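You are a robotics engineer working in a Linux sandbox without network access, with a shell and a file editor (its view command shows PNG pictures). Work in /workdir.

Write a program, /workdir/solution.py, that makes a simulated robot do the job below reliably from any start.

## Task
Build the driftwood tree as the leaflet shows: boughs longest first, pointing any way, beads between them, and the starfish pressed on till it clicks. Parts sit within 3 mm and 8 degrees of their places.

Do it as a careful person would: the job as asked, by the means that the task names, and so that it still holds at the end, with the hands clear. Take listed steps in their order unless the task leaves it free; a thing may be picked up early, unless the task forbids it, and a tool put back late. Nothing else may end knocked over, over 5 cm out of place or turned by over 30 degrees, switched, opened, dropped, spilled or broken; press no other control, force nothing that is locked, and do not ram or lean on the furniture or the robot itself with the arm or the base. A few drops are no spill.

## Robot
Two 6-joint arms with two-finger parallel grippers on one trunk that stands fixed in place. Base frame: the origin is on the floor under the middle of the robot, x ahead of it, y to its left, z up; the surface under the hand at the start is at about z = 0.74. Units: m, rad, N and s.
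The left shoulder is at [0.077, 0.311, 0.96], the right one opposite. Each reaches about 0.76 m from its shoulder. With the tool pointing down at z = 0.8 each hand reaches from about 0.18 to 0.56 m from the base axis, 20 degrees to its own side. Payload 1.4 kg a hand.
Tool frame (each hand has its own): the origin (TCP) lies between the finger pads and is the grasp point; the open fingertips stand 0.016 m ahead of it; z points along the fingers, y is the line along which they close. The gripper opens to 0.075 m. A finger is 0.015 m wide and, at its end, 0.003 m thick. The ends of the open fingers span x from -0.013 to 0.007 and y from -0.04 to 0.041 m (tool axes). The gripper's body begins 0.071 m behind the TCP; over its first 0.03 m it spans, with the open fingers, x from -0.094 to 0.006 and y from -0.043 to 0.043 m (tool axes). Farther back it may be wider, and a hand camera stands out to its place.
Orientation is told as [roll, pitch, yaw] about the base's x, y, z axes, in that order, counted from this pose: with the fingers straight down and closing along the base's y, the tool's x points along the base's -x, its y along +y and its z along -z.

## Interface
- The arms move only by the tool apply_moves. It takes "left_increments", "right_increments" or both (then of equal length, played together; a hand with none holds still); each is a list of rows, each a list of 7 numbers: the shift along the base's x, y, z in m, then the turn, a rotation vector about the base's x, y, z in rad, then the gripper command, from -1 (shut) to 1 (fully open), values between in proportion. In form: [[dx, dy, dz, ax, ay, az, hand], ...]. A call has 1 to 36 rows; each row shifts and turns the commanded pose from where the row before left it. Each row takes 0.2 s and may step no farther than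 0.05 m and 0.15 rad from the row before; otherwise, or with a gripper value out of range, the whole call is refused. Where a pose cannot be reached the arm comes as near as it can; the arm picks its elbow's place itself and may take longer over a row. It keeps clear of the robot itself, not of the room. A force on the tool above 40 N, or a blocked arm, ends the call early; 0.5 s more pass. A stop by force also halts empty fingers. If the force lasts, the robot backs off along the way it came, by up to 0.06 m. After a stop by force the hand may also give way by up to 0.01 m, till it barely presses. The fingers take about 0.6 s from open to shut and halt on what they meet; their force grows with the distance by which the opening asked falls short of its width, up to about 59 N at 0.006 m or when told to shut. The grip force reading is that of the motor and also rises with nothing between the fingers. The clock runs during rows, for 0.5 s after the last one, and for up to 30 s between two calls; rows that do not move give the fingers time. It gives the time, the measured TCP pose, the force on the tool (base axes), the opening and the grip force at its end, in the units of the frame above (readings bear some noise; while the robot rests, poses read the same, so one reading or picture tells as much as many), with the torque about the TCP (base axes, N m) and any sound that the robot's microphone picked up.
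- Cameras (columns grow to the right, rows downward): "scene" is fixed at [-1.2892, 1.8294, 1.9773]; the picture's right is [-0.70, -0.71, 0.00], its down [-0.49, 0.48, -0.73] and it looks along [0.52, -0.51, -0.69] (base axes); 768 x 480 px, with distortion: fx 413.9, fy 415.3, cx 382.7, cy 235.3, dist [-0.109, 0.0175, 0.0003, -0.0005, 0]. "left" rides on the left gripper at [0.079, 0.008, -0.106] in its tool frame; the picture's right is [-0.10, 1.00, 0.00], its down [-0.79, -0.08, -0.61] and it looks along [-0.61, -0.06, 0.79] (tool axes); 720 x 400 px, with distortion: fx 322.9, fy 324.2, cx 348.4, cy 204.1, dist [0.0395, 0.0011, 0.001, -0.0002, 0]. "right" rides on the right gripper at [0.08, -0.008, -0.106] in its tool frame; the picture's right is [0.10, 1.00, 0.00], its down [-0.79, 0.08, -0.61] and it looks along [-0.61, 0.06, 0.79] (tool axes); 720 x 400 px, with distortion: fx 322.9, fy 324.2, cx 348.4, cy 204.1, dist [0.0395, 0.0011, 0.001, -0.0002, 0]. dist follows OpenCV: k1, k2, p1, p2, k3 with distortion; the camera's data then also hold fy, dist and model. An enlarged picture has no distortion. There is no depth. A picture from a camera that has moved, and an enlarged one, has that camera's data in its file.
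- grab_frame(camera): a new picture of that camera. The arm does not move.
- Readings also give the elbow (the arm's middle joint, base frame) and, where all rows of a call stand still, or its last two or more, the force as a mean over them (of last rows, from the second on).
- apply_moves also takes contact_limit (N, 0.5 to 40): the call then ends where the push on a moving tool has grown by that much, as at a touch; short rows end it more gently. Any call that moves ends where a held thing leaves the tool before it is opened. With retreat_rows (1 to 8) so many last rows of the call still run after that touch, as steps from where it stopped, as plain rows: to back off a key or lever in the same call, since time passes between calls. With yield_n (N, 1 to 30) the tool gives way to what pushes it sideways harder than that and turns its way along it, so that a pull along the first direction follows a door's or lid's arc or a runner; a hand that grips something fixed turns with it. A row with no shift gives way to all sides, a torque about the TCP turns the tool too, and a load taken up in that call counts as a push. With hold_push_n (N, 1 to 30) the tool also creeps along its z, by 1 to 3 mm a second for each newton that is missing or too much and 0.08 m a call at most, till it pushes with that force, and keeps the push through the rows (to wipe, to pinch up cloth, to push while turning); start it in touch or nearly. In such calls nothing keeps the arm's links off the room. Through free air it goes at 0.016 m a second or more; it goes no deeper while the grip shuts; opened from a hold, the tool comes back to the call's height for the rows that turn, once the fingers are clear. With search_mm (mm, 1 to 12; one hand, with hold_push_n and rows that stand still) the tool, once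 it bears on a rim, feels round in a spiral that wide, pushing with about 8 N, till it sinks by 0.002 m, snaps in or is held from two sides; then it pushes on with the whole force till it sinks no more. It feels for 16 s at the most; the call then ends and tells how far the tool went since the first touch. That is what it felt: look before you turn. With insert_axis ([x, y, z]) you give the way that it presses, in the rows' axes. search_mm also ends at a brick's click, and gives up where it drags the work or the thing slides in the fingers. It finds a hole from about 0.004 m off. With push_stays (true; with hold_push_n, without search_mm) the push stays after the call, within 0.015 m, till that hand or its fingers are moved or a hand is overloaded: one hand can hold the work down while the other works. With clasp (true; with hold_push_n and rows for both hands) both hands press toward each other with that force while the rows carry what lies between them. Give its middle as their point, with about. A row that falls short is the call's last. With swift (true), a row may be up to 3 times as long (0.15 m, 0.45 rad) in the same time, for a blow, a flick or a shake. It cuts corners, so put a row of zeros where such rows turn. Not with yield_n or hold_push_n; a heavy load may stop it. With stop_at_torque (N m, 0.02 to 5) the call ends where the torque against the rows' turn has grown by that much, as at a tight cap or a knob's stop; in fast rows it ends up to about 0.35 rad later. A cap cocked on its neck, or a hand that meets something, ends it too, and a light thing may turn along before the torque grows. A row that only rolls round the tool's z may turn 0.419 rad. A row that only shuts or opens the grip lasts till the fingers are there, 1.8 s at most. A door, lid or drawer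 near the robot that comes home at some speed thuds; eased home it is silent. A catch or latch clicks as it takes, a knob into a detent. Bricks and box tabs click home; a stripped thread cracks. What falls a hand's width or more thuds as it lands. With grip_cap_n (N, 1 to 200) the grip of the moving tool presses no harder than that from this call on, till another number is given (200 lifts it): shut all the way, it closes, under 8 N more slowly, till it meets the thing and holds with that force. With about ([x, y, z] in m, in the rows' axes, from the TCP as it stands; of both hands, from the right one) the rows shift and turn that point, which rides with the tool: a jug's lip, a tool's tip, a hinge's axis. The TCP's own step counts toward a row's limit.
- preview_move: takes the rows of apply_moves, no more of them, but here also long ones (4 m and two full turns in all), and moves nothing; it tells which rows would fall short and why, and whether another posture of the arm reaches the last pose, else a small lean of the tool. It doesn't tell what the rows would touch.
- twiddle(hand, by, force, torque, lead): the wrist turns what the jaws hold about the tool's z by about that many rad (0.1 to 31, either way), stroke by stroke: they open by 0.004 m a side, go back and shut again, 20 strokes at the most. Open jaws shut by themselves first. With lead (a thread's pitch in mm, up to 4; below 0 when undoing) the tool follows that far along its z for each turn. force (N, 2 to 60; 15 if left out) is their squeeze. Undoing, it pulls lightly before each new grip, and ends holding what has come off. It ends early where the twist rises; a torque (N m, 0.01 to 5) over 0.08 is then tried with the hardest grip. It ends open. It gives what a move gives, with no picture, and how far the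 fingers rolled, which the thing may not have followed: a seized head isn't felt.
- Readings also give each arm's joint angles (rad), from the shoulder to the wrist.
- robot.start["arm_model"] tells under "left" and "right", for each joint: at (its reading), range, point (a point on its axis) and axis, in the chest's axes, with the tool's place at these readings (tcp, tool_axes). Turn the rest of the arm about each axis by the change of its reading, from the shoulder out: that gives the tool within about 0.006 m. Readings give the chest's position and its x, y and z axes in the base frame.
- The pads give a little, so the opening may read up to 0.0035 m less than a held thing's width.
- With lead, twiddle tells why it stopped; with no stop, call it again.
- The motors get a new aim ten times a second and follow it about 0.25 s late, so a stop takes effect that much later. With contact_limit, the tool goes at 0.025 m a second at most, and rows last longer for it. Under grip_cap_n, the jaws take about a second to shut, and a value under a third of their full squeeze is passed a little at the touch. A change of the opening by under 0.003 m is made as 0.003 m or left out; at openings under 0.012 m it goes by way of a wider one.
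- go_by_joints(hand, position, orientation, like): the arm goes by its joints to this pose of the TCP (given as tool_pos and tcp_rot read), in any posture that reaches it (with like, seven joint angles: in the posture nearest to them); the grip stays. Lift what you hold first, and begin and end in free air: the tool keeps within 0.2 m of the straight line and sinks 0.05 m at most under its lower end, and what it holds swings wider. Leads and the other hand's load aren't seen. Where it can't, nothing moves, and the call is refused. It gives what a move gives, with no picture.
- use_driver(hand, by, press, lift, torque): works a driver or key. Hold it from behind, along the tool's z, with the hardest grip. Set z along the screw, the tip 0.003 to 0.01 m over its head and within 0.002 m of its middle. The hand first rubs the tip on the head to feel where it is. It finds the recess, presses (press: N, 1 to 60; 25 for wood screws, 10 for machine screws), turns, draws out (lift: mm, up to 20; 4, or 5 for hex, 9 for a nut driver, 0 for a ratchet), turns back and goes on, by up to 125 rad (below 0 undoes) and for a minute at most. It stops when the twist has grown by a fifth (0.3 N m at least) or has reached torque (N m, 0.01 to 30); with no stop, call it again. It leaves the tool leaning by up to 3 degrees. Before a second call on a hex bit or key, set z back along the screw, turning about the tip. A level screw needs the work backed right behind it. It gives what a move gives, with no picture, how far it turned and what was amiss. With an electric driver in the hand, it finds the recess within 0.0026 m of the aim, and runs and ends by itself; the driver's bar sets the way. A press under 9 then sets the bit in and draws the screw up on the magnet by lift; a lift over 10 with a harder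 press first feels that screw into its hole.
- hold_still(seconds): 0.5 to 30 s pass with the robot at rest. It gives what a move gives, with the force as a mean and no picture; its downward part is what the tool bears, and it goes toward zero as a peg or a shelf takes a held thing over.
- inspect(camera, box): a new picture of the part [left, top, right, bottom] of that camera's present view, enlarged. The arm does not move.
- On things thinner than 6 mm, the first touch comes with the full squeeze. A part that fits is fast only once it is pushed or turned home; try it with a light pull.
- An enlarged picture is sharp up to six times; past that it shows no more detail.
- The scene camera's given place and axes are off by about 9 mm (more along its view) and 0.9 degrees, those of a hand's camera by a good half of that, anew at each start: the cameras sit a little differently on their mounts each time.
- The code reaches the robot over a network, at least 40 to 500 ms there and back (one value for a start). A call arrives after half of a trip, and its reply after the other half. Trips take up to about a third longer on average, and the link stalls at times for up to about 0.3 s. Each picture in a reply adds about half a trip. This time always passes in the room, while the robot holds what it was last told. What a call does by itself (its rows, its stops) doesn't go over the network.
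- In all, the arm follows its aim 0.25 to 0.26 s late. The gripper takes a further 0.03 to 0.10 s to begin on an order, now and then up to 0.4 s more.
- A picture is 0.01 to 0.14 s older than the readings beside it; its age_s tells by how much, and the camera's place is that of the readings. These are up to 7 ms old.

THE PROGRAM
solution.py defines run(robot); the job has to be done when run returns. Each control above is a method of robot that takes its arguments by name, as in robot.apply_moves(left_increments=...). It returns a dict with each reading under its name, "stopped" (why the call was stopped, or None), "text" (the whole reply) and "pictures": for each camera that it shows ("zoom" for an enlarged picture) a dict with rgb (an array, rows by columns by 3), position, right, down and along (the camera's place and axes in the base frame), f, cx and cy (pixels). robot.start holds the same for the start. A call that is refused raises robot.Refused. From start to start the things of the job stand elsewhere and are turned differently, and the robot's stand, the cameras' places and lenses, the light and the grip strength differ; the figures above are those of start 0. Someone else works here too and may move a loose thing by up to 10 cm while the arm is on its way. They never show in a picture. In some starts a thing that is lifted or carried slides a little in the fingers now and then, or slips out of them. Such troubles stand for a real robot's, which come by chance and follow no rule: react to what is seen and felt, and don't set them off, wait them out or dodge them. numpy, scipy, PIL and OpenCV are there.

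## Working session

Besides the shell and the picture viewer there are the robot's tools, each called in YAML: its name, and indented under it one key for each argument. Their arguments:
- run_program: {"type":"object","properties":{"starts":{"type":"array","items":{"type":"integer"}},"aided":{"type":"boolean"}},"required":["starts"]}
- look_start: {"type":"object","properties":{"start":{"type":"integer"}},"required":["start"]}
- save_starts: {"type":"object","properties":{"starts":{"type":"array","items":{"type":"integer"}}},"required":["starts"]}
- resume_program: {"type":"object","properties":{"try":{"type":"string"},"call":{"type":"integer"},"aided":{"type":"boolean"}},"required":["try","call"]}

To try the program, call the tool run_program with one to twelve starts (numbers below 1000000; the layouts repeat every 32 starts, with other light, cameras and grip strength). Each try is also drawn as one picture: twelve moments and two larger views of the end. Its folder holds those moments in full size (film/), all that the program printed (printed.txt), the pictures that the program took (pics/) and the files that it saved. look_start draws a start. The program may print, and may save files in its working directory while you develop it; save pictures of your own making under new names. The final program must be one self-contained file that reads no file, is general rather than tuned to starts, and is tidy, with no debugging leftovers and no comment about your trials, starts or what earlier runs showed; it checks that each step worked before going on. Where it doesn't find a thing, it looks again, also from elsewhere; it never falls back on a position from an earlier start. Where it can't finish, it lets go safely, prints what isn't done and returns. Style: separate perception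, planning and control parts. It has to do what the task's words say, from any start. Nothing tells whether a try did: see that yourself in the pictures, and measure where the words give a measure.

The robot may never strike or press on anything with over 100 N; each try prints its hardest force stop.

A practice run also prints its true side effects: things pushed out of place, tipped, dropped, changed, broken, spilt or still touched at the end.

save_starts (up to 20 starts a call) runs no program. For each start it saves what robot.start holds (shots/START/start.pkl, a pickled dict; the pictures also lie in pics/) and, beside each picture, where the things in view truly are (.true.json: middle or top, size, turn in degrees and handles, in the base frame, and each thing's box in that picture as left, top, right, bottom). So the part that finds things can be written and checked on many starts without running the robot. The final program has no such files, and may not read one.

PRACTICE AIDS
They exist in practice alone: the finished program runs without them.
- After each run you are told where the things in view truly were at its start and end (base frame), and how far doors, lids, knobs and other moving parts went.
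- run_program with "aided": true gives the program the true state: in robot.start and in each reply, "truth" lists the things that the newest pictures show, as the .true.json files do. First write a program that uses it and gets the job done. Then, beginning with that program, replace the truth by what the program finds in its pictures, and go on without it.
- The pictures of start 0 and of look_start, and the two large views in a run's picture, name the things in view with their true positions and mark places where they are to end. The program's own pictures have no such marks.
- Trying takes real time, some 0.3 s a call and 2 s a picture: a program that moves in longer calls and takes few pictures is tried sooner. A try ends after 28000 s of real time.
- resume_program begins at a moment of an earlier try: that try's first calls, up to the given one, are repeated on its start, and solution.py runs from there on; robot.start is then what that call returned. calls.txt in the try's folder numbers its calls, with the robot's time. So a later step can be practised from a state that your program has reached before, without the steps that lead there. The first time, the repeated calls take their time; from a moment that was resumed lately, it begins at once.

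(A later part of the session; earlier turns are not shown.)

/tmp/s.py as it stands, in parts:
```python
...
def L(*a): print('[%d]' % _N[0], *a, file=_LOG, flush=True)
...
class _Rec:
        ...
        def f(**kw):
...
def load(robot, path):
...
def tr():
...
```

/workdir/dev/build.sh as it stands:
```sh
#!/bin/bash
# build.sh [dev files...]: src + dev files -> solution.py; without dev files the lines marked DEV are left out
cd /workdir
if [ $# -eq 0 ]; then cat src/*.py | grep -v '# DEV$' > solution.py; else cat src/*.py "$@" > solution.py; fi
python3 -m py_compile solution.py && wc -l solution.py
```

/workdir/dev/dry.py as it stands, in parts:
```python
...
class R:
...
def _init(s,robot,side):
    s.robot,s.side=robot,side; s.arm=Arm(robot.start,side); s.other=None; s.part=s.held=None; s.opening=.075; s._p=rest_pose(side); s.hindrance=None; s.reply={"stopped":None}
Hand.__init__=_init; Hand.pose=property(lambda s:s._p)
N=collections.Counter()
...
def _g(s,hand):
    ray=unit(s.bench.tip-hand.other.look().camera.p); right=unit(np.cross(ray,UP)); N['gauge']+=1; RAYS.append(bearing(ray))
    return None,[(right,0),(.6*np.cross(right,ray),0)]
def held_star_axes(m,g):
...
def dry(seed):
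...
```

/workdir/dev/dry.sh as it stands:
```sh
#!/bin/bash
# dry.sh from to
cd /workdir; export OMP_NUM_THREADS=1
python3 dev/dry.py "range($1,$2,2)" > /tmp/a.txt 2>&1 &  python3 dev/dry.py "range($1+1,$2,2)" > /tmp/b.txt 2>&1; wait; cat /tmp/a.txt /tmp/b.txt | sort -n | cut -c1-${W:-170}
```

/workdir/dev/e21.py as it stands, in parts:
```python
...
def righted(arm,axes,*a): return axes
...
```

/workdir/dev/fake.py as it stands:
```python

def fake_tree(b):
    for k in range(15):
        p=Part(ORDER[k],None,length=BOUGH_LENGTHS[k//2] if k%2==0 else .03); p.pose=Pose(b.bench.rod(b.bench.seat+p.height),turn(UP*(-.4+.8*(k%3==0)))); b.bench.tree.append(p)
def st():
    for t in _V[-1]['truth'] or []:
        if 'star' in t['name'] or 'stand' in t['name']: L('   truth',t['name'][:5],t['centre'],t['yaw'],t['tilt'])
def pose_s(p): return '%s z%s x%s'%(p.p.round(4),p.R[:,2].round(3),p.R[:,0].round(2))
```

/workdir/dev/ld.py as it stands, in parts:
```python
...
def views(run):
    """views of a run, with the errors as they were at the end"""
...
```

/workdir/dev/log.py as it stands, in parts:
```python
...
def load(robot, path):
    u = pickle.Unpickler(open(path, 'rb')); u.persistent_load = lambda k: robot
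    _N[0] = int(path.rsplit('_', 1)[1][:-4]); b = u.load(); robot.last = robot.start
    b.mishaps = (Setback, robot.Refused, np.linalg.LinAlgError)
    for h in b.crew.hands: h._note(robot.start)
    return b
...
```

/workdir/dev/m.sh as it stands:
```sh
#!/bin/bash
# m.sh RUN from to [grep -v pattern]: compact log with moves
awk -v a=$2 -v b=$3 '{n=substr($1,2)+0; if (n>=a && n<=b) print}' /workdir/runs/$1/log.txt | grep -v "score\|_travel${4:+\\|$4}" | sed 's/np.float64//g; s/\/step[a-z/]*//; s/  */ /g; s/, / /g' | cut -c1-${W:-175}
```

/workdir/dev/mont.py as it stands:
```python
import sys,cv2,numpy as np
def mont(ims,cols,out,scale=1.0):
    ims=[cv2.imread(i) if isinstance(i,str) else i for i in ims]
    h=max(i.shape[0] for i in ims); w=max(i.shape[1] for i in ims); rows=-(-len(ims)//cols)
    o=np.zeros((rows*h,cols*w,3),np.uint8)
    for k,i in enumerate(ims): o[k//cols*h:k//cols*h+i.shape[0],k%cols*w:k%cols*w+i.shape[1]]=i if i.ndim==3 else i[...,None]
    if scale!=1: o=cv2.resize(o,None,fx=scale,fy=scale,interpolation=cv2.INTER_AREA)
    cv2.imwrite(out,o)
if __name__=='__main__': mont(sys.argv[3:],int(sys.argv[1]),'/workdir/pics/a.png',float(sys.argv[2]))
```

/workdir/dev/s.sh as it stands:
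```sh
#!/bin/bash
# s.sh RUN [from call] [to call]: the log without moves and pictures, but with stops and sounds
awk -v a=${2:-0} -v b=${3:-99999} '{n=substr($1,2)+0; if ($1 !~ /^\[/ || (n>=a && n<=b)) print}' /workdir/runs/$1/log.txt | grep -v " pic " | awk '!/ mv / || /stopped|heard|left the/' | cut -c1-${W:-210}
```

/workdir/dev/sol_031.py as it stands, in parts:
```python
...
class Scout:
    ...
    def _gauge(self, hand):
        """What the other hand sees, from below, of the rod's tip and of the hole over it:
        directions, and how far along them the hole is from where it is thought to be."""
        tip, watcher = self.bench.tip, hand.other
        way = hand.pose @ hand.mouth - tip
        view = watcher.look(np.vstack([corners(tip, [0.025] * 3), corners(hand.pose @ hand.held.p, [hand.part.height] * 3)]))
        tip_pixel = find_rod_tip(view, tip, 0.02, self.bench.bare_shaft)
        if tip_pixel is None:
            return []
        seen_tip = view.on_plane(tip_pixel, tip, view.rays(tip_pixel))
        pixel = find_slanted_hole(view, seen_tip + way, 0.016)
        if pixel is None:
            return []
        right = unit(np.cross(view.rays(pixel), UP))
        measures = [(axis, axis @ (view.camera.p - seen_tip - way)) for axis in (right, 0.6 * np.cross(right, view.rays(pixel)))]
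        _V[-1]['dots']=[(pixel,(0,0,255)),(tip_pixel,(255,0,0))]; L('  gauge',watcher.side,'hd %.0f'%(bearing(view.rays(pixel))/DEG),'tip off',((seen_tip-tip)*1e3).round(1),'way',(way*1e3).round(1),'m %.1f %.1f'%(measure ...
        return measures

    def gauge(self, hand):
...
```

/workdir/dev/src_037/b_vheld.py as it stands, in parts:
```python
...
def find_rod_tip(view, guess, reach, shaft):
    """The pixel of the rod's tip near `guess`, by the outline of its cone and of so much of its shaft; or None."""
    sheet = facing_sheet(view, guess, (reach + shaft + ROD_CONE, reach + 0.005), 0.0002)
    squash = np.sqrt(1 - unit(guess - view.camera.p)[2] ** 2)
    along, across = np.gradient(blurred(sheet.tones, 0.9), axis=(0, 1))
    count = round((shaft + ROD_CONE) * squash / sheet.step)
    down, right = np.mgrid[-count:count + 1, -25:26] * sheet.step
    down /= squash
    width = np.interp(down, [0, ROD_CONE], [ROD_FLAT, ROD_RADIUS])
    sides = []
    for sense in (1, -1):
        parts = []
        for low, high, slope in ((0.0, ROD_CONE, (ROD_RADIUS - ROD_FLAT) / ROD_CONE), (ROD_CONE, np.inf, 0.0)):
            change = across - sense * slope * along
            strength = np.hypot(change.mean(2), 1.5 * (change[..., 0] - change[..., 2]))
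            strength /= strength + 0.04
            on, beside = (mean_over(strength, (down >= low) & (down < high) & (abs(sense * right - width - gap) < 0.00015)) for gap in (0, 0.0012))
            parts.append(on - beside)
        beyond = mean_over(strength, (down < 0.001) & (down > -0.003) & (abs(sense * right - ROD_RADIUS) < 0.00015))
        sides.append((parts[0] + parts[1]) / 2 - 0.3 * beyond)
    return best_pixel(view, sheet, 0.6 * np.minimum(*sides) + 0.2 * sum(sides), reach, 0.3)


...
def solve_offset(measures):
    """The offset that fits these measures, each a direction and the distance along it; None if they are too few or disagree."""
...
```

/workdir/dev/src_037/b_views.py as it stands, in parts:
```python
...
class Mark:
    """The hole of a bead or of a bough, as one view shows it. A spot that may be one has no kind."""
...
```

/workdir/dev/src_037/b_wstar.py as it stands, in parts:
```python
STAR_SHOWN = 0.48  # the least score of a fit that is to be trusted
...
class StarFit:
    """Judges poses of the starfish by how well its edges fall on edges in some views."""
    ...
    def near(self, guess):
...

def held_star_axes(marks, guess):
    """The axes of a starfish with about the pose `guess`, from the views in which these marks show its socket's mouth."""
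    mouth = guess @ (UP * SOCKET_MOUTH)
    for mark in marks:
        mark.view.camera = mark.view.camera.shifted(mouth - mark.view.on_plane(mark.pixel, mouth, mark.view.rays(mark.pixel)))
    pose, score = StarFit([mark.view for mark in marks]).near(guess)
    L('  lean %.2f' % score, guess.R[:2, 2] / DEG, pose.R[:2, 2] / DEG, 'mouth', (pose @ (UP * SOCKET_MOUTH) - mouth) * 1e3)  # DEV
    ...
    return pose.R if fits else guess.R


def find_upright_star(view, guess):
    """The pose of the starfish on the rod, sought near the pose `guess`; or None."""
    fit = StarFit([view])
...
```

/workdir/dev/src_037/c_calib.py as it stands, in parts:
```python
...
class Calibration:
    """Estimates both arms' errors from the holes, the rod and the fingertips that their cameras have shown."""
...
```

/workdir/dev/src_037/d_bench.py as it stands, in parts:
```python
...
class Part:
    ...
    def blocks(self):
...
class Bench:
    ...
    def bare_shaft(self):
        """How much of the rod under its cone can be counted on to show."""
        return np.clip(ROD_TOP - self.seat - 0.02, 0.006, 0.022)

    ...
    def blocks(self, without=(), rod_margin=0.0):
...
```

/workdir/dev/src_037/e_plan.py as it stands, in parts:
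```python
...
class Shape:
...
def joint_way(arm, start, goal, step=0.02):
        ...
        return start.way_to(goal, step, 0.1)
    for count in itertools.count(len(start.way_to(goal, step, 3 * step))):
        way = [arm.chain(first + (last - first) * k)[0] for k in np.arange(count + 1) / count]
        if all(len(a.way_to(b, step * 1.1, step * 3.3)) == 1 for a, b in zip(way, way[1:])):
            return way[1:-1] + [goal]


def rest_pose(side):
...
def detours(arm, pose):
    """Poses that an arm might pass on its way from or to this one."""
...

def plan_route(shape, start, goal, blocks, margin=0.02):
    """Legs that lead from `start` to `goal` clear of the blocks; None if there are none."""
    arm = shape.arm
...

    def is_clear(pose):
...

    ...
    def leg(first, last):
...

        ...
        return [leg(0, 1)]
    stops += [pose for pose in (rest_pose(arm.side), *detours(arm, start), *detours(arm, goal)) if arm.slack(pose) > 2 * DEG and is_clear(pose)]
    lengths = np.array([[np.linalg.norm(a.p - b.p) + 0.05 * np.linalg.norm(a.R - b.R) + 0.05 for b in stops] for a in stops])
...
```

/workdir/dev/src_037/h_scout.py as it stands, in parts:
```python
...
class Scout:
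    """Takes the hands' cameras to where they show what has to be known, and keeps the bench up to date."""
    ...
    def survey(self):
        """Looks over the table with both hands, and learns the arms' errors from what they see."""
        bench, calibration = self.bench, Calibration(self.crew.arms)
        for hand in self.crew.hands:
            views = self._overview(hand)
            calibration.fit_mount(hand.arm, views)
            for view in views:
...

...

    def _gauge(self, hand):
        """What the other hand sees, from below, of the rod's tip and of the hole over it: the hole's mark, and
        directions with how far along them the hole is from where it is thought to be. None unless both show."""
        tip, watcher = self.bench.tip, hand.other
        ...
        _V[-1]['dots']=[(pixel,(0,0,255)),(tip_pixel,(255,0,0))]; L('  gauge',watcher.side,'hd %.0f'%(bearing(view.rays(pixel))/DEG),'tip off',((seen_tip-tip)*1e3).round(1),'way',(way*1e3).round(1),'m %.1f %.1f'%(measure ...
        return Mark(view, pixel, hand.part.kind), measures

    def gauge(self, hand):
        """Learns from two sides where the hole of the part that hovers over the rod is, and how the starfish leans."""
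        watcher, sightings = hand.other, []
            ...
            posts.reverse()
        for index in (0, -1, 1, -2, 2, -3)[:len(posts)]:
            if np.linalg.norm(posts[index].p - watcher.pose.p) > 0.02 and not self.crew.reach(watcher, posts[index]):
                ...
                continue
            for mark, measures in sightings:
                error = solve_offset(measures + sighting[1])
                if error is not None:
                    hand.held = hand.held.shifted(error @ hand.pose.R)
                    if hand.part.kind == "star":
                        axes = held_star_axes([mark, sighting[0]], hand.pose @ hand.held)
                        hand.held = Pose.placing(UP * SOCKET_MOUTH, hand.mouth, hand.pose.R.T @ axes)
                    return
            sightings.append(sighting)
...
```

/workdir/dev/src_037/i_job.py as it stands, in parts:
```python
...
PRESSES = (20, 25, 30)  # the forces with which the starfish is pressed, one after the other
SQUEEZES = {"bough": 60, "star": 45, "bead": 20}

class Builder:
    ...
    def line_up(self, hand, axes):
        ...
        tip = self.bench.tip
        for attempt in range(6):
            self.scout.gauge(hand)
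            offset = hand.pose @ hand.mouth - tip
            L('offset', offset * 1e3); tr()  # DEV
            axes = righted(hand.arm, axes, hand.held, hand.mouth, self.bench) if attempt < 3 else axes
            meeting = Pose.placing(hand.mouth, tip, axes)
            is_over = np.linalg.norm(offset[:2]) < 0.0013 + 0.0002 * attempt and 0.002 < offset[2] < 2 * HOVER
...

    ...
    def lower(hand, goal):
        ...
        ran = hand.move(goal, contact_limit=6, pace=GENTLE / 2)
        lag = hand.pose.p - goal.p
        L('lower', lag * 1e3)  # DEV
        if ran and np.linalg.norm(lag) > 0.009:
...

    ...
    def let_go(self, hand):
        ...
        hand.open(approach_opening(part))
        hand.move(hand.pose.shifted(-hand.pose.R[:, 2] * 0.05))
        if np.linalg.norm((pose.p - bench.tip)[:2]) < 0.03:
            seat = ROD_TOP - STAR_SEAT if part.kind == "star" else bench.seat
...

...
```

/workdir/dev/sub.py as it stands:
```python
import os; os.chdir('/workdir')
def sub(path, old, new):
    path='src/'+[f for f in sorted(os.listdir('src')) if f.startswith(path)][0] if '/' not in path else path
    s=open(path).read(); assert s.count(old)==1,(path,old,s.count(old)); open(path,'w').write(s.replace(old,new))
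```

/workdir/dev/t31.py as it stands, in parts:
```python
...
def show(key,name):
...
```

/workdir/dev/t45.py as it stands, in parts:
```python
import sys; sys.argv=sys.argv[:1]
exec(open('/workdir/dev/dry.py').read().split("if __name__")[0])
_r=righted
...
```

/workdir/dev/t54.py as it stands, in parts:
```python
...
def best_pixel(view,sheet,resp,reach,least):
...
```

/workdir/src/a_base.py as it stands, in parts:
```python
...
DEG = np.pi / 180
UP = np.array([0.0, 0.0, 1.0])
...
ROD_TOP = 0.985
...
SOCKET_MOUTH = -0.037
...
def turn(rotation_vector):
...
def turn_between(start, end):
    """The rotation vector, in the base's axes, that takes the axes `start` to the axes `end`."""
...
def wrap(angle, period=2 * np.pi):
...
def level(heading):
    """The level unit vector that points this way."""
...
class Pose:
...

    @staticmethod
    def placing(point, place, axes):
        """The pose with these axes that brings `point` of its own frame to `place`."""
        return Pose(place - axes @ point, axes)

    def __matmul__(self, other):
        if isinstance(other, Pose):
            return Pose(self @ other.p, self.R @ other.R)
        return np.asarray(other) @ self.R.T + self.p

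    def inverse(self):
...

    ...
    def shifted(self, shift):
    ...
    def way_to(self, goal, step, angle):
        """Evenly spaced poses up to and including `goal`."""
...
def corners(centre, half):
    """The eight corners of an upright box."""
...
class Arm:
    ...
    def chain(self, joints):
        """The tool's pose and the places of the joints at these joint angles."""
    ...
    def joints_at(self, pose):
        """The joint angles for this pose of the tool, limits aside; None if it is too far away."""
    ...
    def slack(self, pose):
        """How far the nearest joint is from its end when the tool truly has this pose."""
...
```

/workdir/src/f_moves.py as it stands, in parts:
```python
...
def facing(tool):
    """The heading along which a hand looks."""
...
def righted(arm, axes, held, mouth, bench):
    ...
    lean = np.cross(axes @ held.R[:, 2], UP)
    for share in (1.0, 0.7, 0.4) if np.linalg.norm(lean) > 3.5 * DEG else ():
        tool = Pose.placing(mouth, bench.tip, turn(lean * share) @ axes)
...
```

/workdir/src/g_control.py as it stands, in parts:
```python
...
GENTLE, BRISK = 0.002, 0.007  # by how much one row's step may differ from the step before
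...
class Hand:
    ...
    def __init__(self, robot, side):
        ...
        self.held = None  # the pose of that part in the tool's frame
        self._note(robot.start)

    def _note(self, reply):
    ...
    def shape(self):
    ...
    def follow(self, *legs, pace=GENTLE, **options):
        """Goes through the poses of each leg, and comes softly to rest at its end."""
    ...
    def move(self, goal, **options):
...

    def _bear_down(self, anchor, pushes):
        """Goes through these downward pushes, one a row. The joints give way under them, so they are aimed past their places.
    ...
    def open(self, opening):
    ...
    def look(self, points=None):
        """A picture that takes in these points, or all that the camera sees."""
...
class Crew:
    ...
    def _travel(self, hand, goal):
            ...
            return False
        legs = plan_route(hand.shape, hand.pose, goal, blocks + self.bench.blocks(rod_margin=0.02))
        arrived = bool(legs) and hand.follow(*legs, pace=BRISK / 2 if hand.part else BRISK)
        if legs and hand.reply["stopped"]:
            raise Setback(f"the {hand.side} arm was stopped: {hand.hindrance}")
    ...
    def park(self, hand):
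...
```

```bash
cd /workdir && python3 - <<'E'
exec(open('/workdir/dev/sub.py').read())
sub('b_vheld','''    return best_pixel(view, sheet, 0.6 * np.minimum(*sides) + 0.2 * sum(sides), reach, 0.3)''','''    expected = np.interp(np.hypot(*np.meshgrid(sheet.v, sheet.u)), [0.004, 0.007], [0.12, 0])  # there a faint outline will do
    return best_pixel(view, sheet, 0.6 * np.minimum(*sides) + 0.2 * sum(sides) + expected, reach, 0.3)''')
sub('d_','np.clip(ROD_TOP - self.seat - 0.02, 0.006, 0.022)','np.clip(ROD_TOP - self.seat - 0.02, 0.004, 0.022)')
sub('h_','(0, -1, 1, -2, 2, -3)[:len(posts)]','(0, -1, 1, -2, 2, -3, 3, -4)[:len(posts)]')
# lean from the own camera
s=open('/workdir/src/b_wstar.py').read(); a=s.index('def held_star_axes'); z=s.index('def find_upright_star'); open('/workdir/src/b_wstar.py','w').write(s[:a]+s[z:])
sub('h_','''        """What the other hand sees, from below, of the rod's tip and of the hole over it: the hole's mark, and
        directions with how far along them the hole is from where it is thought to be. None unless both show."""''','''        """What the other hand sees, from below, of the rod's tip and of the hole over it: directions,
        with how far along them the hole is from where it is thought to be. None unless both show."""''')
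sub('h_','        return Mark(view, pixel, hand.part.kind), measures\n','        return measures\n')
sub('h_','''is, and how the starfish leans."""''','''is."""''')
sub('h_','''            for mark, measures in sightings:
                error = solve_offset(measures + sighting[1])
''','''            for earlier in sightings:
                error = solve_offset(earlier + sighting)
''')
sub('h_','''                    if hand.part.kind == "star":
                        axes = held_star_axes([mark, sighting[0]], hand.pose @ hand.held)
                        hand.held = Pose.placing(UP * SOCKET_MOUTH, hand.mouth, hand.pose.R.T @ axes)
''','')
sub('h_','''    def _gauge(self, hand):''','''    @staticmethod
    def gauge_lean(hand):
        """Learns from a hand's own camera how the starfish has turned in its fingers."""
        guess = hand.pose @ hand.held
        pose, score = StarFit([hand.look(corners(guess.p, [0.042] * 3))]).near(guess)
        L('  lean %.2f' % score, turn_between(guess.R, pose.R) @ guess.R / DEG, pose.R[2, :2] / DEG); tr()  # DEV
        if score > STAR_SHOWN:
            hand.held = Pose.placing(UP * SOCKET_MOUTH, hand.mouth, hand.pose.R.T @ pose.R)

    def _gauge(self, hand):''')
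sub('i_','''        for attempt in range(6):
            self.scout.gauge(hand)
''','''        for attempt in range(6):
            if hand.part.kind == "star" and attempt < 3:
                self.scout.gauge_lean(hand)
                axes = righted(hand.arm, axes, hand.held, hand.mouth, self.bench)
            self.scout.gauge(hand)
''')
sub('i_','''            axes = righted(hand.arm, axes, hand.held, hand.mouth, self.bench) if attempt < 3 else axes
''','')
sub('f_','np.linalg.norm(lean) > 3.5 * DEG','np.linalg.norm(lean) > 2.5 * DEG')
sub('i_','"star": 45','"star": 15')
sub('i_','''        lag = hand.pose.p - goal.p
''','''        if ran and hand.pose.p[2] > goal.p[2] + 0.007:
            L('wiggle', (hand.pose.p - goal.p) * 1e3)  # DEV
            ran = hand.wiggle(goal)
        lag = hand.pose.p - goal.p
''')
sub('g_','''    def _bear_down(''','''    def wiggle(self, goal):
        """Keeps the downward push, and goes twice round a small circle over `goal` to free what sticks."""
        middle = goal.shifted(UP * (self.pose.p - goal.p))
        circle = [middle.shifted(0.0035 * level(facing(goal) + angle)) for angle in np.arange(4, 21) * 45 * DEG]
        return self.follow(circle + [middle], pace=GENTLE / 6)

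    def _bear_down(''')
E
W=150 dev/m.sh 037_start43 52 60; grep -n "^\[.*\] tip\|\] rod" runs/03[67]_start43/log.txt | cut -c1-150; dev/s.sh 037_start43 0 999 | grep "plan\|SETB" | cut -c1-100 | tail -16 | head -8
```

```text
[53] pic 25 r look_at/_survey_side/survey
[55] pic 26 r look_at/_survey_side/survey
[58] pic 27 r look_at/_survey_side/survey
[58] SETBACK the right hand has no free way
[59] mv l 12 _overview/survey d [-18.5 -51.9 -11.9] p [0.2654 0.3683 1.0238] F [-0.3 0.4 -1.4] w 0.075 0.0 left hand out of reach approached as far as
[60] pic 28 l _overview/survey
runs/036_start43/log.txt:72:[65] rod [0.4012 0.1898 0.985 ] [np.float64(0.2), np.float64(0.5), np.float64(3.1), np.float64(0.5), np.float64(0.5), np.f
runs/036_start43/log.txt:73:[65] tip [0.4012 0.1898 0.985 ]
runs/037_start43/log.txt:134:[123] rod [0.5184 0.1073 0.985 ] [np.float64(0.3), np.float64(0.5), np.float64(0.3)]
runs/037_start43/log.txt:135:[123] tip [0.5184 0.1073 0.985 ]
[319] plan 6 bough 0.143 [ 0.4405 -0.0421  0.762 ] left True [-0.0478 -0.      0.0042]
[355] plan 7 green 0.030 [ 0.3396 -0.05    0.76  ] left True [-0.0036  0.0046  0.0062]
[391] plan 8 bough 0.124 [ 0.4485 -0.0996  0.762 ] left True [-0.01   -0.      0.0038]
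[424] plan 9 green 0.030 [0.3172 0.4024 0.76  ] left True [-0.0036 -0.0046  0.0062]
[460] plan 10 bough 0.105 [0.4673 0.4518 0.762 ] left True [-0.0088 -0.      0.0042]
[494] plan 11 white 0.030 [0.3368 0.3446 0.76  ] left True [-0.0058 -0.0009  0.0062]
[546] SETBACK the next bough cannot be taken as it lies
[558] SETBACK the next bough cannot be taken as it lies
```

View /workdir/runs/037_start43/film.png

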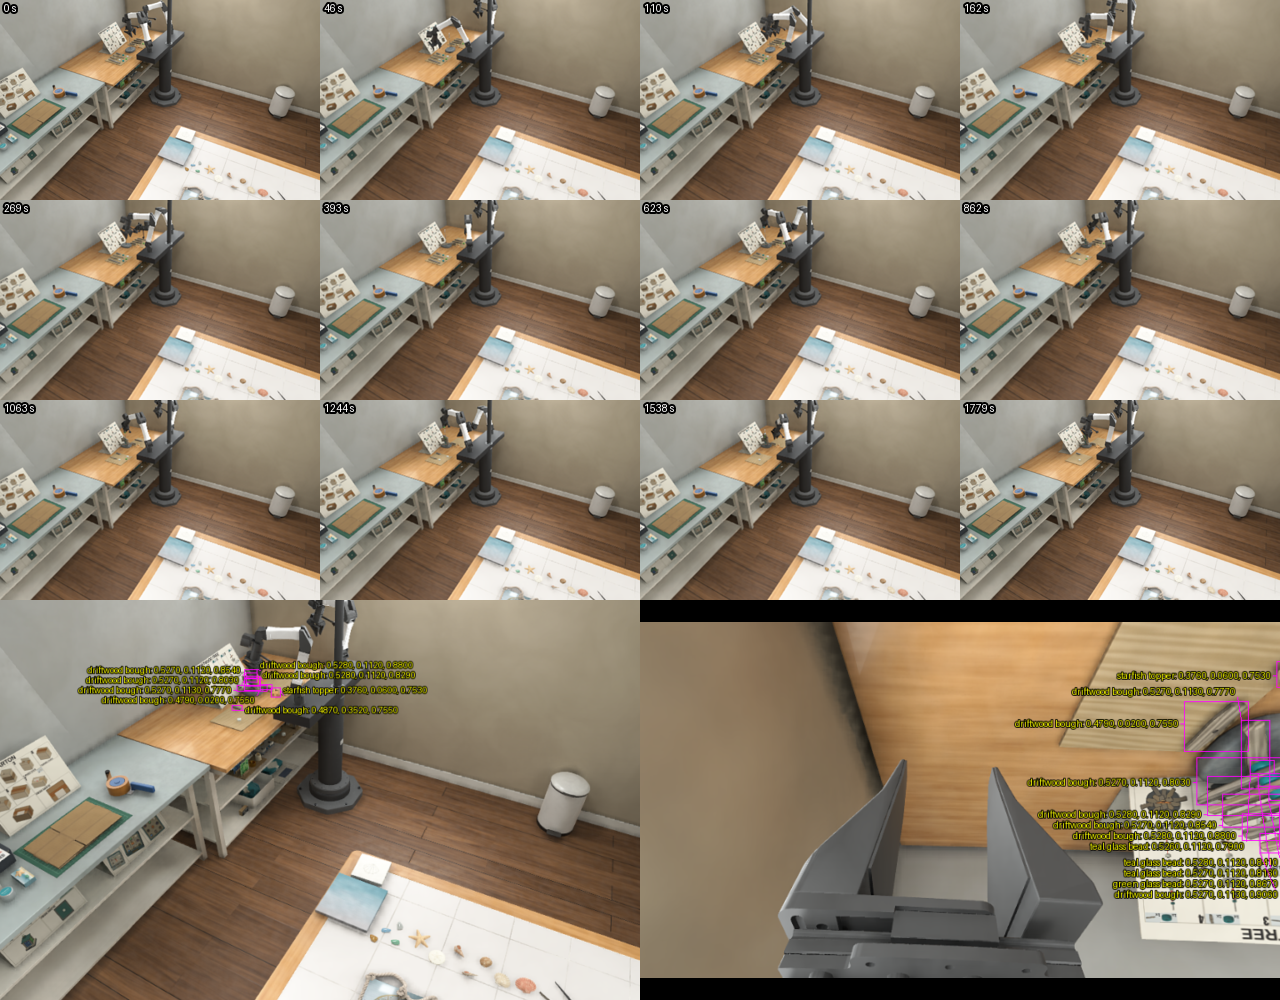

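```bash
cd /workdir && python3 - <<'E'
exec(open('/workdir/dev/ld.py').read())
V=views('037_start43'); last=None
for v in V[:64]:
    s=[(t['centre'],t['yaw'],t['tilt']) for t in v.truth if 'stand' in t['name']]
    if s and s!=last: print(v.n,v.call,v.side,v.who[:2],s); last=s
E
awk '{n=substr($1,2)+0; if (n>=53 && n<=72) print}' runs/037_start43/log.txt | grep -v score | sed 's/  */ /g; s/, / /g' | cut -c1-230
```

```text
[53] pic 25 r look_at/_survey_side/survey
[54] mv r 15 _travel/reach/look_at d [-45.9 62.8 56.2] p [0.303 0.029 0.8891] F [-0.5 -0.7 -0.5] w 0.075 0.0
[55] pic 26 r look_at/_survey_side/survey
[56] mv l 5 _travel/reach/look_at d [-1. -0.1 -0.4] p [0.2741 0.3934 1.0302] F [0.4 -0.5 1.4] w 0.075 0.1
[57] mv r 24 _travel/reach/look_at d [ 27. 280.3 -43.7] p [0.3287 0.3112 0.8481] F [-0.4 -1.7 0.2] w 0.075 0.0
[58] pic 27 r look_at/_survey_side/survey
[58] SETBACK the right hand has no free way
[59] mv l 12 _overview/survey/step d [-18.5 -51.9 -11.9] p [0.2654 0.3683 1.0238] F [-0.3 0.4 -1.4] w 0.075 0.0 left hand out of reach approached as far as the arm can: row 5 (row 5: the arm would meet the other arm; short by 0.00
[60] pic 28 l _overview/survey/step
[61] mv l 13 _overview/survey/step d [ -4.7 -140.9 -5.6] p [0.2654 0.3683 1.0238] F [-0.5 -0.4 0.3] w 0.075 0.1 left hand out of reach approached as far as the arm can: row 2 (row 2: the arm would meet the other arm; short by 0.01
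[62] pic 29 l _overview/survey/step
[63] mv l 15 _overview/survey/step d [ 23.9 -109.7 26. ] p [0.2654 0.3683 1.0238] F [0.6 0.9 0.0] w 0.075 0.1 left hand out of reach approached as far as the arm can: row 2 (row 2: the arm would meet the other arm; short by 0.005 
[64] pic 30 l _overview/survey/step
[65] mv l 11 _overview/survey/step d [ 52.4 -57.9 27. ] p [0.2654 0.3683 1.0238] F [-0.4 0.7 -0.6] w 0.075 0.1 left hand out of reach approached as far as the arm can: row 2 (row 2: the arm would meet the other arm; short by 0.009
[66] pic 31 l _overview/survey/step
[67] mv l 8 _overview/survey/step d [ 8.1 23.7 5.4] p [0.2743 0.3899 1.0293] F [-0.8 -0.5 -1.3] w 0.075 0.1
[68] pic 32 l _overview/survey/step
[69] mv r 36 _overview/survey/step d [ -65.1 -640.8 171.5] p [0.2658 -0.3307 1.0168] F [-1.3 -0.7 -0.7] w 0.075 0.1
[70] mv r 4 _overview/survey/step d [-1.4 -0.4 0. ] p [0.2649 -0.3314 1.0168] F [0.6 -0.3 -0.4] w 0.075 0.0
[71] pic 33 r _overview/survey/step
[72] mv r 12 _overview/survey/step d [ -3.7 117.1 2.7] p [0.2583 -0.2149 1.0193] F [-0.7 -0.7 -1.0] w 0.075 0.1
```

```bash
cd /workdir && python3 - <<'E'
exec(open('/workdir/dev/sub.py').read())
sub('e_','''def plan_route(shape, start, goal, blocks, margin=0.02):
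    """Legs that lead from `start` to `goal` clear of the blocks; None if there are none."""''','''def plan_route(shape, start, goal, blocks, trail, margin=0.02):
    """Legs that lead from `start` to `goal` clear of the blocks, if need be by poses of its trail; None if there are none."""''')
sub('e_','''    stops += [pose for pose in (rest_pose(arm.side), *detours(arm, start), *detours(arm, goal)) if arm.slack(pose) > 2 * DEG and is_clear(pose)]''','''    stops += [pose for pose in (rest_pose(arm.side), *trail, *detours(arm, start), *detours(arm, goal))
              if arm.slack(pose) > 2 * DEG and is_clear(pose)]''')
sub('g_','''blocks + self.bench.blocks(rod_margin=0.02))
        arrived = bool(legs) and hand.follow(*legs, pace=BRISK / 2 if hand.part else BRISK)
        if legs and hand.reply["stopped"]:''','''blocks + self.bench.blocks(rod_margin=0.02), hand.trail)
        if legs is None:
            return False
        hand.trail.extend([hand.pose] + [leg[-1] for leg in legs[:-1]])
        arrived = hand.follow(*legs, pace=BRISK / 2 if hand.part else BRISK)
        if hand.reply["stopped"]:''')
sub('g_','''        self._note(robot.start)
''','''        self.trail = collections.deque(maxlen=5)  # where its latest legs through free air began
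        self._note(robot.start)
''')
sub('h_','''        bench, calibration = self.bench, Calibration(self.crew.arms)
''','''        bench, calibration = self.bench, Calibration(self.crew.arms)
        for hand in self.crew.hands if bench.tip is not None else ():
            self.crew.park(hand)
''')
E
sed -i 's/s.hindrance=None; s.reply/s.hindrance=None; s.trail=collections.deque(maxlen=5); s.reply/' dev/dry.py
python3 - <<'E'
s=open('/workdir/dev/dry.py').read(); a=s.index('def held_star_axes'); z=s.index('RAYS=[]')
s=s[:a]+'''def _gl(hand):
    N['lean']+=1; g=hand.pose@hand.held
    if N['lean']>1: LOG.append('lean%.0f'%(np.arccos(min(g.R[2,2],1))/DEG))
    else: hand.held=Pose.placing(UP*SOCKET_MOUTH,hand.mouth,hand.held.R@turn(np.array([rnd.choice([-5,5]),rnd.choice([-3,3]),0])*DEG))
Scout.gauge_lean=staticmethod(_gl)
'''+s[z:]
s=s.replace("return None,[(right,0),(.6*np.cross(right,ray),0)]","return [(right,0),(.6*np.cross(right,ray),0)]")
open('/workdir/dev/dry.py','w').write(s)
s=open('/workdir/dev/log.py').read().replace("for h in b.crew.hands: h._note(robot.start)","for h in b.crew.hands: h._note(robot.start); h.trail=collections.deque(maxlen=5)"); open('/workdir/dev/log.py','w').write(s)
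E
dev/build.sh dev/fake.py dev/log.py; dev/dry.sh 0 20; W=150 dev/s.sh 037_start45 560 657 | grep -v "score" | head -20
```

```text
2245 solution.py
Still running in the background as job /tmp/bash_jobs.1000/66434132efa9 (pid 10060).
```

```bash
sleep 5; cat /tmp/a.txt /tmp/b.txt | sort -n | cut -c1-170
```

```text
0 OK 34 31s (relay star@15) lean0
1 OK 34 31s lean0
2 OK 34 33s (relay star@15) lean0
3 OK 34 35s (relay star@15) lean0
4 OK 34 31s lean0
5 OK 34 30s lean0
6 OK 34 30s lean0
7 OK 34 33s lean0
8 OK 36 33s lean0
9 OK 34 33s lean0
10 OK 34 34s (relay bough@8) lean0
11 OK 34 42s (relay star@8)*2 lean0
12 OK 34 33s (relay star@15) lean0
13 OK 36 38s lean0
15 OK 34 32s lean0
17 OK 34 31s lean0
19 OK 34 32s (relay star@0)*2 lean0
```

```bash
cd /workdir; kill -- -$(cat /tmp/bash_jobs.1000/66434132efa9/pid); sleep 1; cat > /tmp/f.py <<'E'
import faulthandler,sys; faulthandler.dump_traceback_later(70,exit=True); sys.argv=['x','[14]']; exec(open('/workdir/dev/dry.py').read())
E
python3 /tmp/f.py 2>&1 | grep -v "numpy\|scipy" | cut -c1-120 | head -14
```

```text
Timeout (0:01:10)!
Thread 0x00007fcd34d13780 (most recent call first):
  File "/workdir/src/e_plan.py", line 114 in plan_route
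  File "/workdir/src/g_control.py", line 179 in _travel
  File "<string>", line 34 in _trav
  File "/workdir/src/g_control.py", line 191 in reach
  File "/workdir/src/g_control.py", line 205 in look_at
  File "<string>", line 27 in _lat
  File "/workdir/src/h_scout.py", line 169 in star_on_rod
  File "/workdir/src/i_job.py", line 168 in press_star
  File "/workdir/src/i_job.py", line 215 in step
  File "<string>", line 90 in attempt
  File "/workdir/src/i_job.py", line 234 in build
  File "<string>", line 92 in dry
```

```bash
cd /workdir; sed -n 112,116p src/e_plan.py | cut -c1-120; cat > /tmp/f.py <<'E'
import signal,sys
def h(sig,f):
    while f and f.f_code.co_name!='plan_route': f=f.f_back
    if f is None or len(f.f_locals.get('route',[]))<100: signal.alarm(3); return
    l=f.f_locals; print(l['before'],l['route'][:8],l['_'],np.isnan(l['lengths']).sum(),l['lengths'].min(),l['lengths'].shape); pickle.dump(l['lengths'],open('/tmp/len.pkl','wb')); import os; sys.stdout.flush(); os._exit(0)
signal.signal(signal.SIGALRM,h); signal.alarm(25)
sys.argv=['x','[14]']; exec(open('/workdir/dev/dry.py').read())
E
timeout 120 python3 /tmp/f.py 2>&1 | cut -c1-300
```

```text
    lengths = np.array([[np.linalg.norm(a.p - b.p) + 0.05 * np.linalg.norm(a.R - b.R) + 0.05 for b in stops] for a in st
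    for _ in range(400):
        before, route = csgraph.dijkstra(lengths, indices=0, return_predecessors=True)[1], [1]
        while route[0] > 0:
            route.insert(0, before[route[0]])
```

```bash
cd /workdir; cat > /tmp/f.py <<'E'
import faulthandler,sys,pickle; from scipy.sparse import csgraph as _c
_d=_c.dijkstra
def dj(l,**k): pickle.dump(l,open('/tmp/len.pkl','wb')); return _d(l,**k)
_c.dijkstra=dj
faulthandler.dump_traceback_later(50,exit=True); sys.argv=['x','[14]']; exec(open('/workdir/dev/dry.py').read())
E
python3 /tmp/f.py 2>&1 | cut -c1-120 | head -4; timeout 10 python3 -c "
import pickle,numpy as np,scipy; from scipy.sparse import csgraph
l=pickle.load(open('/tmp/len.pkl','rb')); print(scipy.__version__,l.shape,np.isnan(l).sum(),np.isinf(l).sum(),l.min(),flush=True); print(csgraph.dijkstra(l,indices=0)[:3])"; echo rc $?
```

```text
Timeout (0:00:50)!
Thread 0x00007fb18bf6e780 (most recent call first):
  File "/workdir/src/a_base.py", line 221 in chain
1.16.1 (44, 44) 0 32 0.05
[0.         0.41811362 0.31920311]
rc 0
```

```bash
cd /workdir; cat > /tmp/f.py <<'E'
import signal,sys,time
def h(sig,f):
    o=[]
    while f: 
        o.append('%s:%d'%(f.f_code.co_name,f.f_lineno)+(' count=%s'%f.f_locals.get('count') if f.f_code.co_name=='joint_way' else ' it=%s'%f.f_locals.get('_') if f.f_code.co_name=='plan_route' else '')); f=f.f_back
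    print(o[:9],flush=True); signal.alarm(8)
signal.signal(signal.SIGALRM,h); signal.alarm(32)
sys.argv=['x','[14]']; exec(open('/workdir/dev/dry.py').read())
E
timeout 70 python3 /tmp/f.py 2>&1 | cut -c1-250
```

```text
['cross:1753', 'angle_about:100', 'joints_at:244', 'slack:251', '<genexpr>:132', 'watch_posts:132', 'gauge:223', '_gau:55', 'line_up:100']
['chain:222', 'joint_way:74 count=88', 'leg:104', '<genexpr>:119', 'plan_route:119 it=1', '_travel:179', '_trav:34', 'reach:190', 'look_at:205']
['chain:222', 'joint_way:74 count=22', 'leg:104', '<genexpr>:119', 'plan_route:119 it=13', '_travel:179', '_trav:34', 'reach:190', 'look_at:205']
['turn:77', 'chain:221', 'joint_way:74 count=101', 'leg:104', '<genexpr>:119', 'plan_route:119 it=24', '_travel:179', '_trav:34', 'reach:190']
['joint_way:74 count=39', 'leg:104', '<genexpr>:119', 'plan_route:119 it=36', '_travel:179', '_trav:34', 'reach:190', 'look_at:205', '_lat:27']
```

```bash
cd /workdir; python3 - <<'E'
exec(open('/workdir/dev/sub.py').read())
sub('e_','''    for count in itertools.count(len(start.way_to(goal, step, 3 * step))):
        way = [arm.chain(first + (last - first) * k)[0] for k in np.arange(count + 1) / count]
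        if all(len(a.way_to(b, step * 1.1, step * 3.3)) == 1 for a, b in zip(way, way[1:])):
            return way[1:-1] + [goal]
''','''    coarse = [arm.chain(joints)[0] for joints in np.linspace(first, last, 6)]
    pace = max(max(np.linalg.norm(b.p - a.p), np.linalg.norm(turn_between(a.R, b.R)) / 3) for a, b in zip(coarse, coarse[1:]))
    return [arm.chain(joints)[0] for joints in np.linspace(first, last, int(5 * pace / step) + 2)[1:-1]] + [goal]
''')
E
sed -n '/def joints_at/,/def lag_under/p' src/a_base.py | cut -c1-170; cat > /tmp/f.py <<'E'
import sys,time
sys.argv=['x','[]']; exec(open('/workdir/dev/dry.py').read())
_pr=plan_route
def plan_route(shape,start,goal,blocks,trail):
    t=time.time(); r=_pr(shape,start,goal,blocks,trail); t=time.time()-t
    if t>2: print('%.0fs'%t,r and len(r),shape.arm.side,start.p,(shape.arm.joints_at(start)/DEG).round(),goal.p,(shape.arm.joints_at(goal)/DEG).round(),flush=True)
    return r
dry(14)
E
timeout 400 python3 /tmp/f.py 2>&1 | cut -c1-250
```

```text
    def joints_at(self, pose):
        """The joint angles for this pose of the tool, limits aside; None if it is too far away."""
        motion = pose @ self.tool.inverse()
        change = np.zeros(6)
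        wrist = motion @ self.wrist - self.shoulder
        change[0] = angle_about(self.axes[0], self.wrist - self.shoulder, wrist)
        back = turn(-self.axes[0] * change[0])
        wrist, spin, hinge = back @ wrist + self.shoulder, back @ motion.R, self.axes[1]
        sense = np.sign(self.axes[4] @ np.cross(hinge, self.axes[5]))
        pitch = angle_about(hinge, self.axes[4], sense * np.cross(hinge, spin @ self.axes[5]))
        span = wrist - turn(hinge * pitch) @ (self.wrist - self.points[3]) - self.points[1]
        upper, fore = self.points[2] - self.points[1], self.points[3] - self.points[2]
        cosine = (span @ span - upper @ upper - fore @ fore) / (2 * np.linalg.norm(upper) * np.linalg.norm(fore))
        if abs(cosine) >= 1:
            return None
        change[2] = np.arccos(cosine) - angle_about(hinge, upper, fore)
        change[1] = angle_about(hinge, upper + turn(hinge * change[2]) @ fore, span)
        change[3] = pitch - change[1] - change[2]
        spin = turn(-hinge * pitch) @ spin
        change[4] = angle_about(self.axes[4], self.axes[5], spin @ self.axes[5])
        spin = turn(-self.axes[4] * change[4]) @ spin
        change[5] = angle_about(self.axes[5], self.axes[4], spin @ self.axes[4])
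        return wrap(self.at + change)

    def slack(self, pose):
        """How far the nearest joint is from its end when the tool truly has this pose."""
        joints = self.joints_at(self.misplacement.inverse() @ pose)
        if joints is None:
            return -1.0
        joints = joints - self.offsets(joints)
        return min(np.min(joints - self.limits[:, 0]), np.min(self.limits[:, 1] - joints), joints[2] - self.LEAST_BEND)

    def offsets(self, joints):
        pitch = np.pi - joints[1:4].sum()
        load = np.array([0, 0, 0, np.sin(pitch) * np.sin(joints[4]), np.cos(pitch) * np.cos(joints[4]), 0])
        return self.errors[:6] + self.errors[12:18] * (joints - self.MIDDLE) + self.DROOP * load

    def lag_under(self, joints, force):
14 FAIL 34 70s (relay star@15) lean0 route16l*2 noview:star_on_r:press_ route16l*2 !16 he left hand has no free way route16l*2 noview:star_on_r:press_ route16l*2 !16 he left hand has no free way route16l*2 noview:st
```

```bash
cd /workdir; cat > /tmp/f.py <<'E'
import sys,time
sys.argv=['x','[]']; exec(open('/workdir/dev/dry.py').read())
TRIES=3
bl=dry(14); sh,p0,goal,blocks=FAILS[0]; arm=sh.arm; print(bl.bench.tip,p0.p,facing(p0)/DEG,p0.R[:,2],arm.joints_at(p0) is not None and (arm.joints_at(p0)/DEG).round(),arm.slack(p0)/DEG,(arm.limits/DEG).round().tolist())
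print(goal.p,(arm.joints_at(goal)/DEG).round()); t=bl.crew.hands[0].trail; print([(q.p.round(3),(arm.joints_at(q)/DEG).round()) for q in t][-2:])
q=p0.shifted(p0.R[:,2]*.05); print((arm.joints_at(q)/DEG).round())
E
timeout 400 python3 /tmp/f.py 2>&1 | cut -c1-250
```

```text
14 FAIL 34 49s (relay star@15) lean0 route16l*2 noview:star_on_r:press_ route16l*2 !16 he left hand has no free way route16l*2 noview:star_on_r:press_ route16l*2 !16 he left hand has no free way route16l*2 noview:st
[0.401 0.207 0.985] [0.35   0.2336 0.9729] -27.10864644456151 [ 0.8868 -0.4591  0.0522] [  -3.  -26. -180.  -67.   60.   -3.] -212.96152864771182 [[-148.0, 173.0], [-88.0, 118.0], [2.0, 175.0], [-88.0, 88.0], [2.0, 178.0], [-118.0, 118.0]]
[0.314  0.2544 1.0079] [-21. -55. 171. -23.  36.  -2.]
[(array([0.276, 0.171, 0.941]), array([ 31., -42., 152.,  20.,  90.,  -0.])), (array([0.327, 0.228, 1.047]), array([ -2., -59., 164., -15.,  61.,  -0.]))]
[  5. -10. 171. -75.  67.  -4.]
```

```bash
cd /workdir; python3 - <<'E'
exec(open('/workdir/dev/sub.py').read())
sub('a_','        return wrap(self.at + change)\n','        middle = self.limits.mean(1)\n        return middle + wrap(self.at + change - middle)\n')
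sub('g_','''    def wiggle(''','''    def withdraw(self):
        """Draws the fingers back along their length, less far where the arm cannot fold any more."""
        poses = [self.pose.shifted(-self.pose.R[:, 2] * back) for back in (0.05, 0.04, 0.03, 0.02)]
        self.move(next((pose for pose in poses if self.arm.slack(pose) > 0), poses[-1]))

    def wiggle(''')
sub('i_','        hand.move(hand.pose.shifted(-hand.pose.R[:, 2] * 0.05))\n','        hand.withdraw()\n')
E
dev/build.sh dev/fake.py dev/log.py; timeout 500 dev/dry.sh 14 22; W=150 dev/s.sh 037_start45 560 657 | grep -v "score" | head -14
```

```text
2250 solution.py
14 OK 34 44s (relay star@15) lean0
15 OK 34 35s lean0
16 OK 34 40s (relay bough@8) (relay bough@14) noview:look_down:take lean0
17 OK 34 33s lean0
18 OK 34 30s lean0
19 OK 34 35s (relay star@0)*2 lean0
20 OK 34 31s <white [-0.09  0.31]> lean0
21 OK 34 34s <white [0.05 0.23]> (relay star@15) lean0
[560]   refit 0.68 miss 3.4
[568]  mv l 36 _travel/reach/go d [  9.4  60.6 232.3] p [0.4309, -0.0771, 0.9992] F [1.9, -2.0, 0.7] w 0.0 4.4 heard: thud stopped in row 29 (left han
[568] SETBACK the star has slipped out of the left hand
[586] plan 15 star 0.030 [ 0.4943 -0.0569  0.7484] right False [0.0103 0.0105 0.01  ]
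[591]   refit 0.72 miss 0.9
[593]   refit 0.71 miss 0.1
[601] SETBACK the fingers have no good grip on the star
[614] SETBACK the next star cannot be taken as it lies
[620] SETBACK the next star cannot be taken as it lies
[626] SETBACK the next star cannot be taken as it lies
[632] SETBACK the next star cannot be taken as it lies
[638] SETBACK the next star cannot be taken as it lies
[644] SETBACK the next star cannot be taken as it lies
[650] SETBACK the next star cannot be taken as it lies
```

```bash
cd /workdir && cp solution.py dev/sol_043.py
```

```text
(no output)
```

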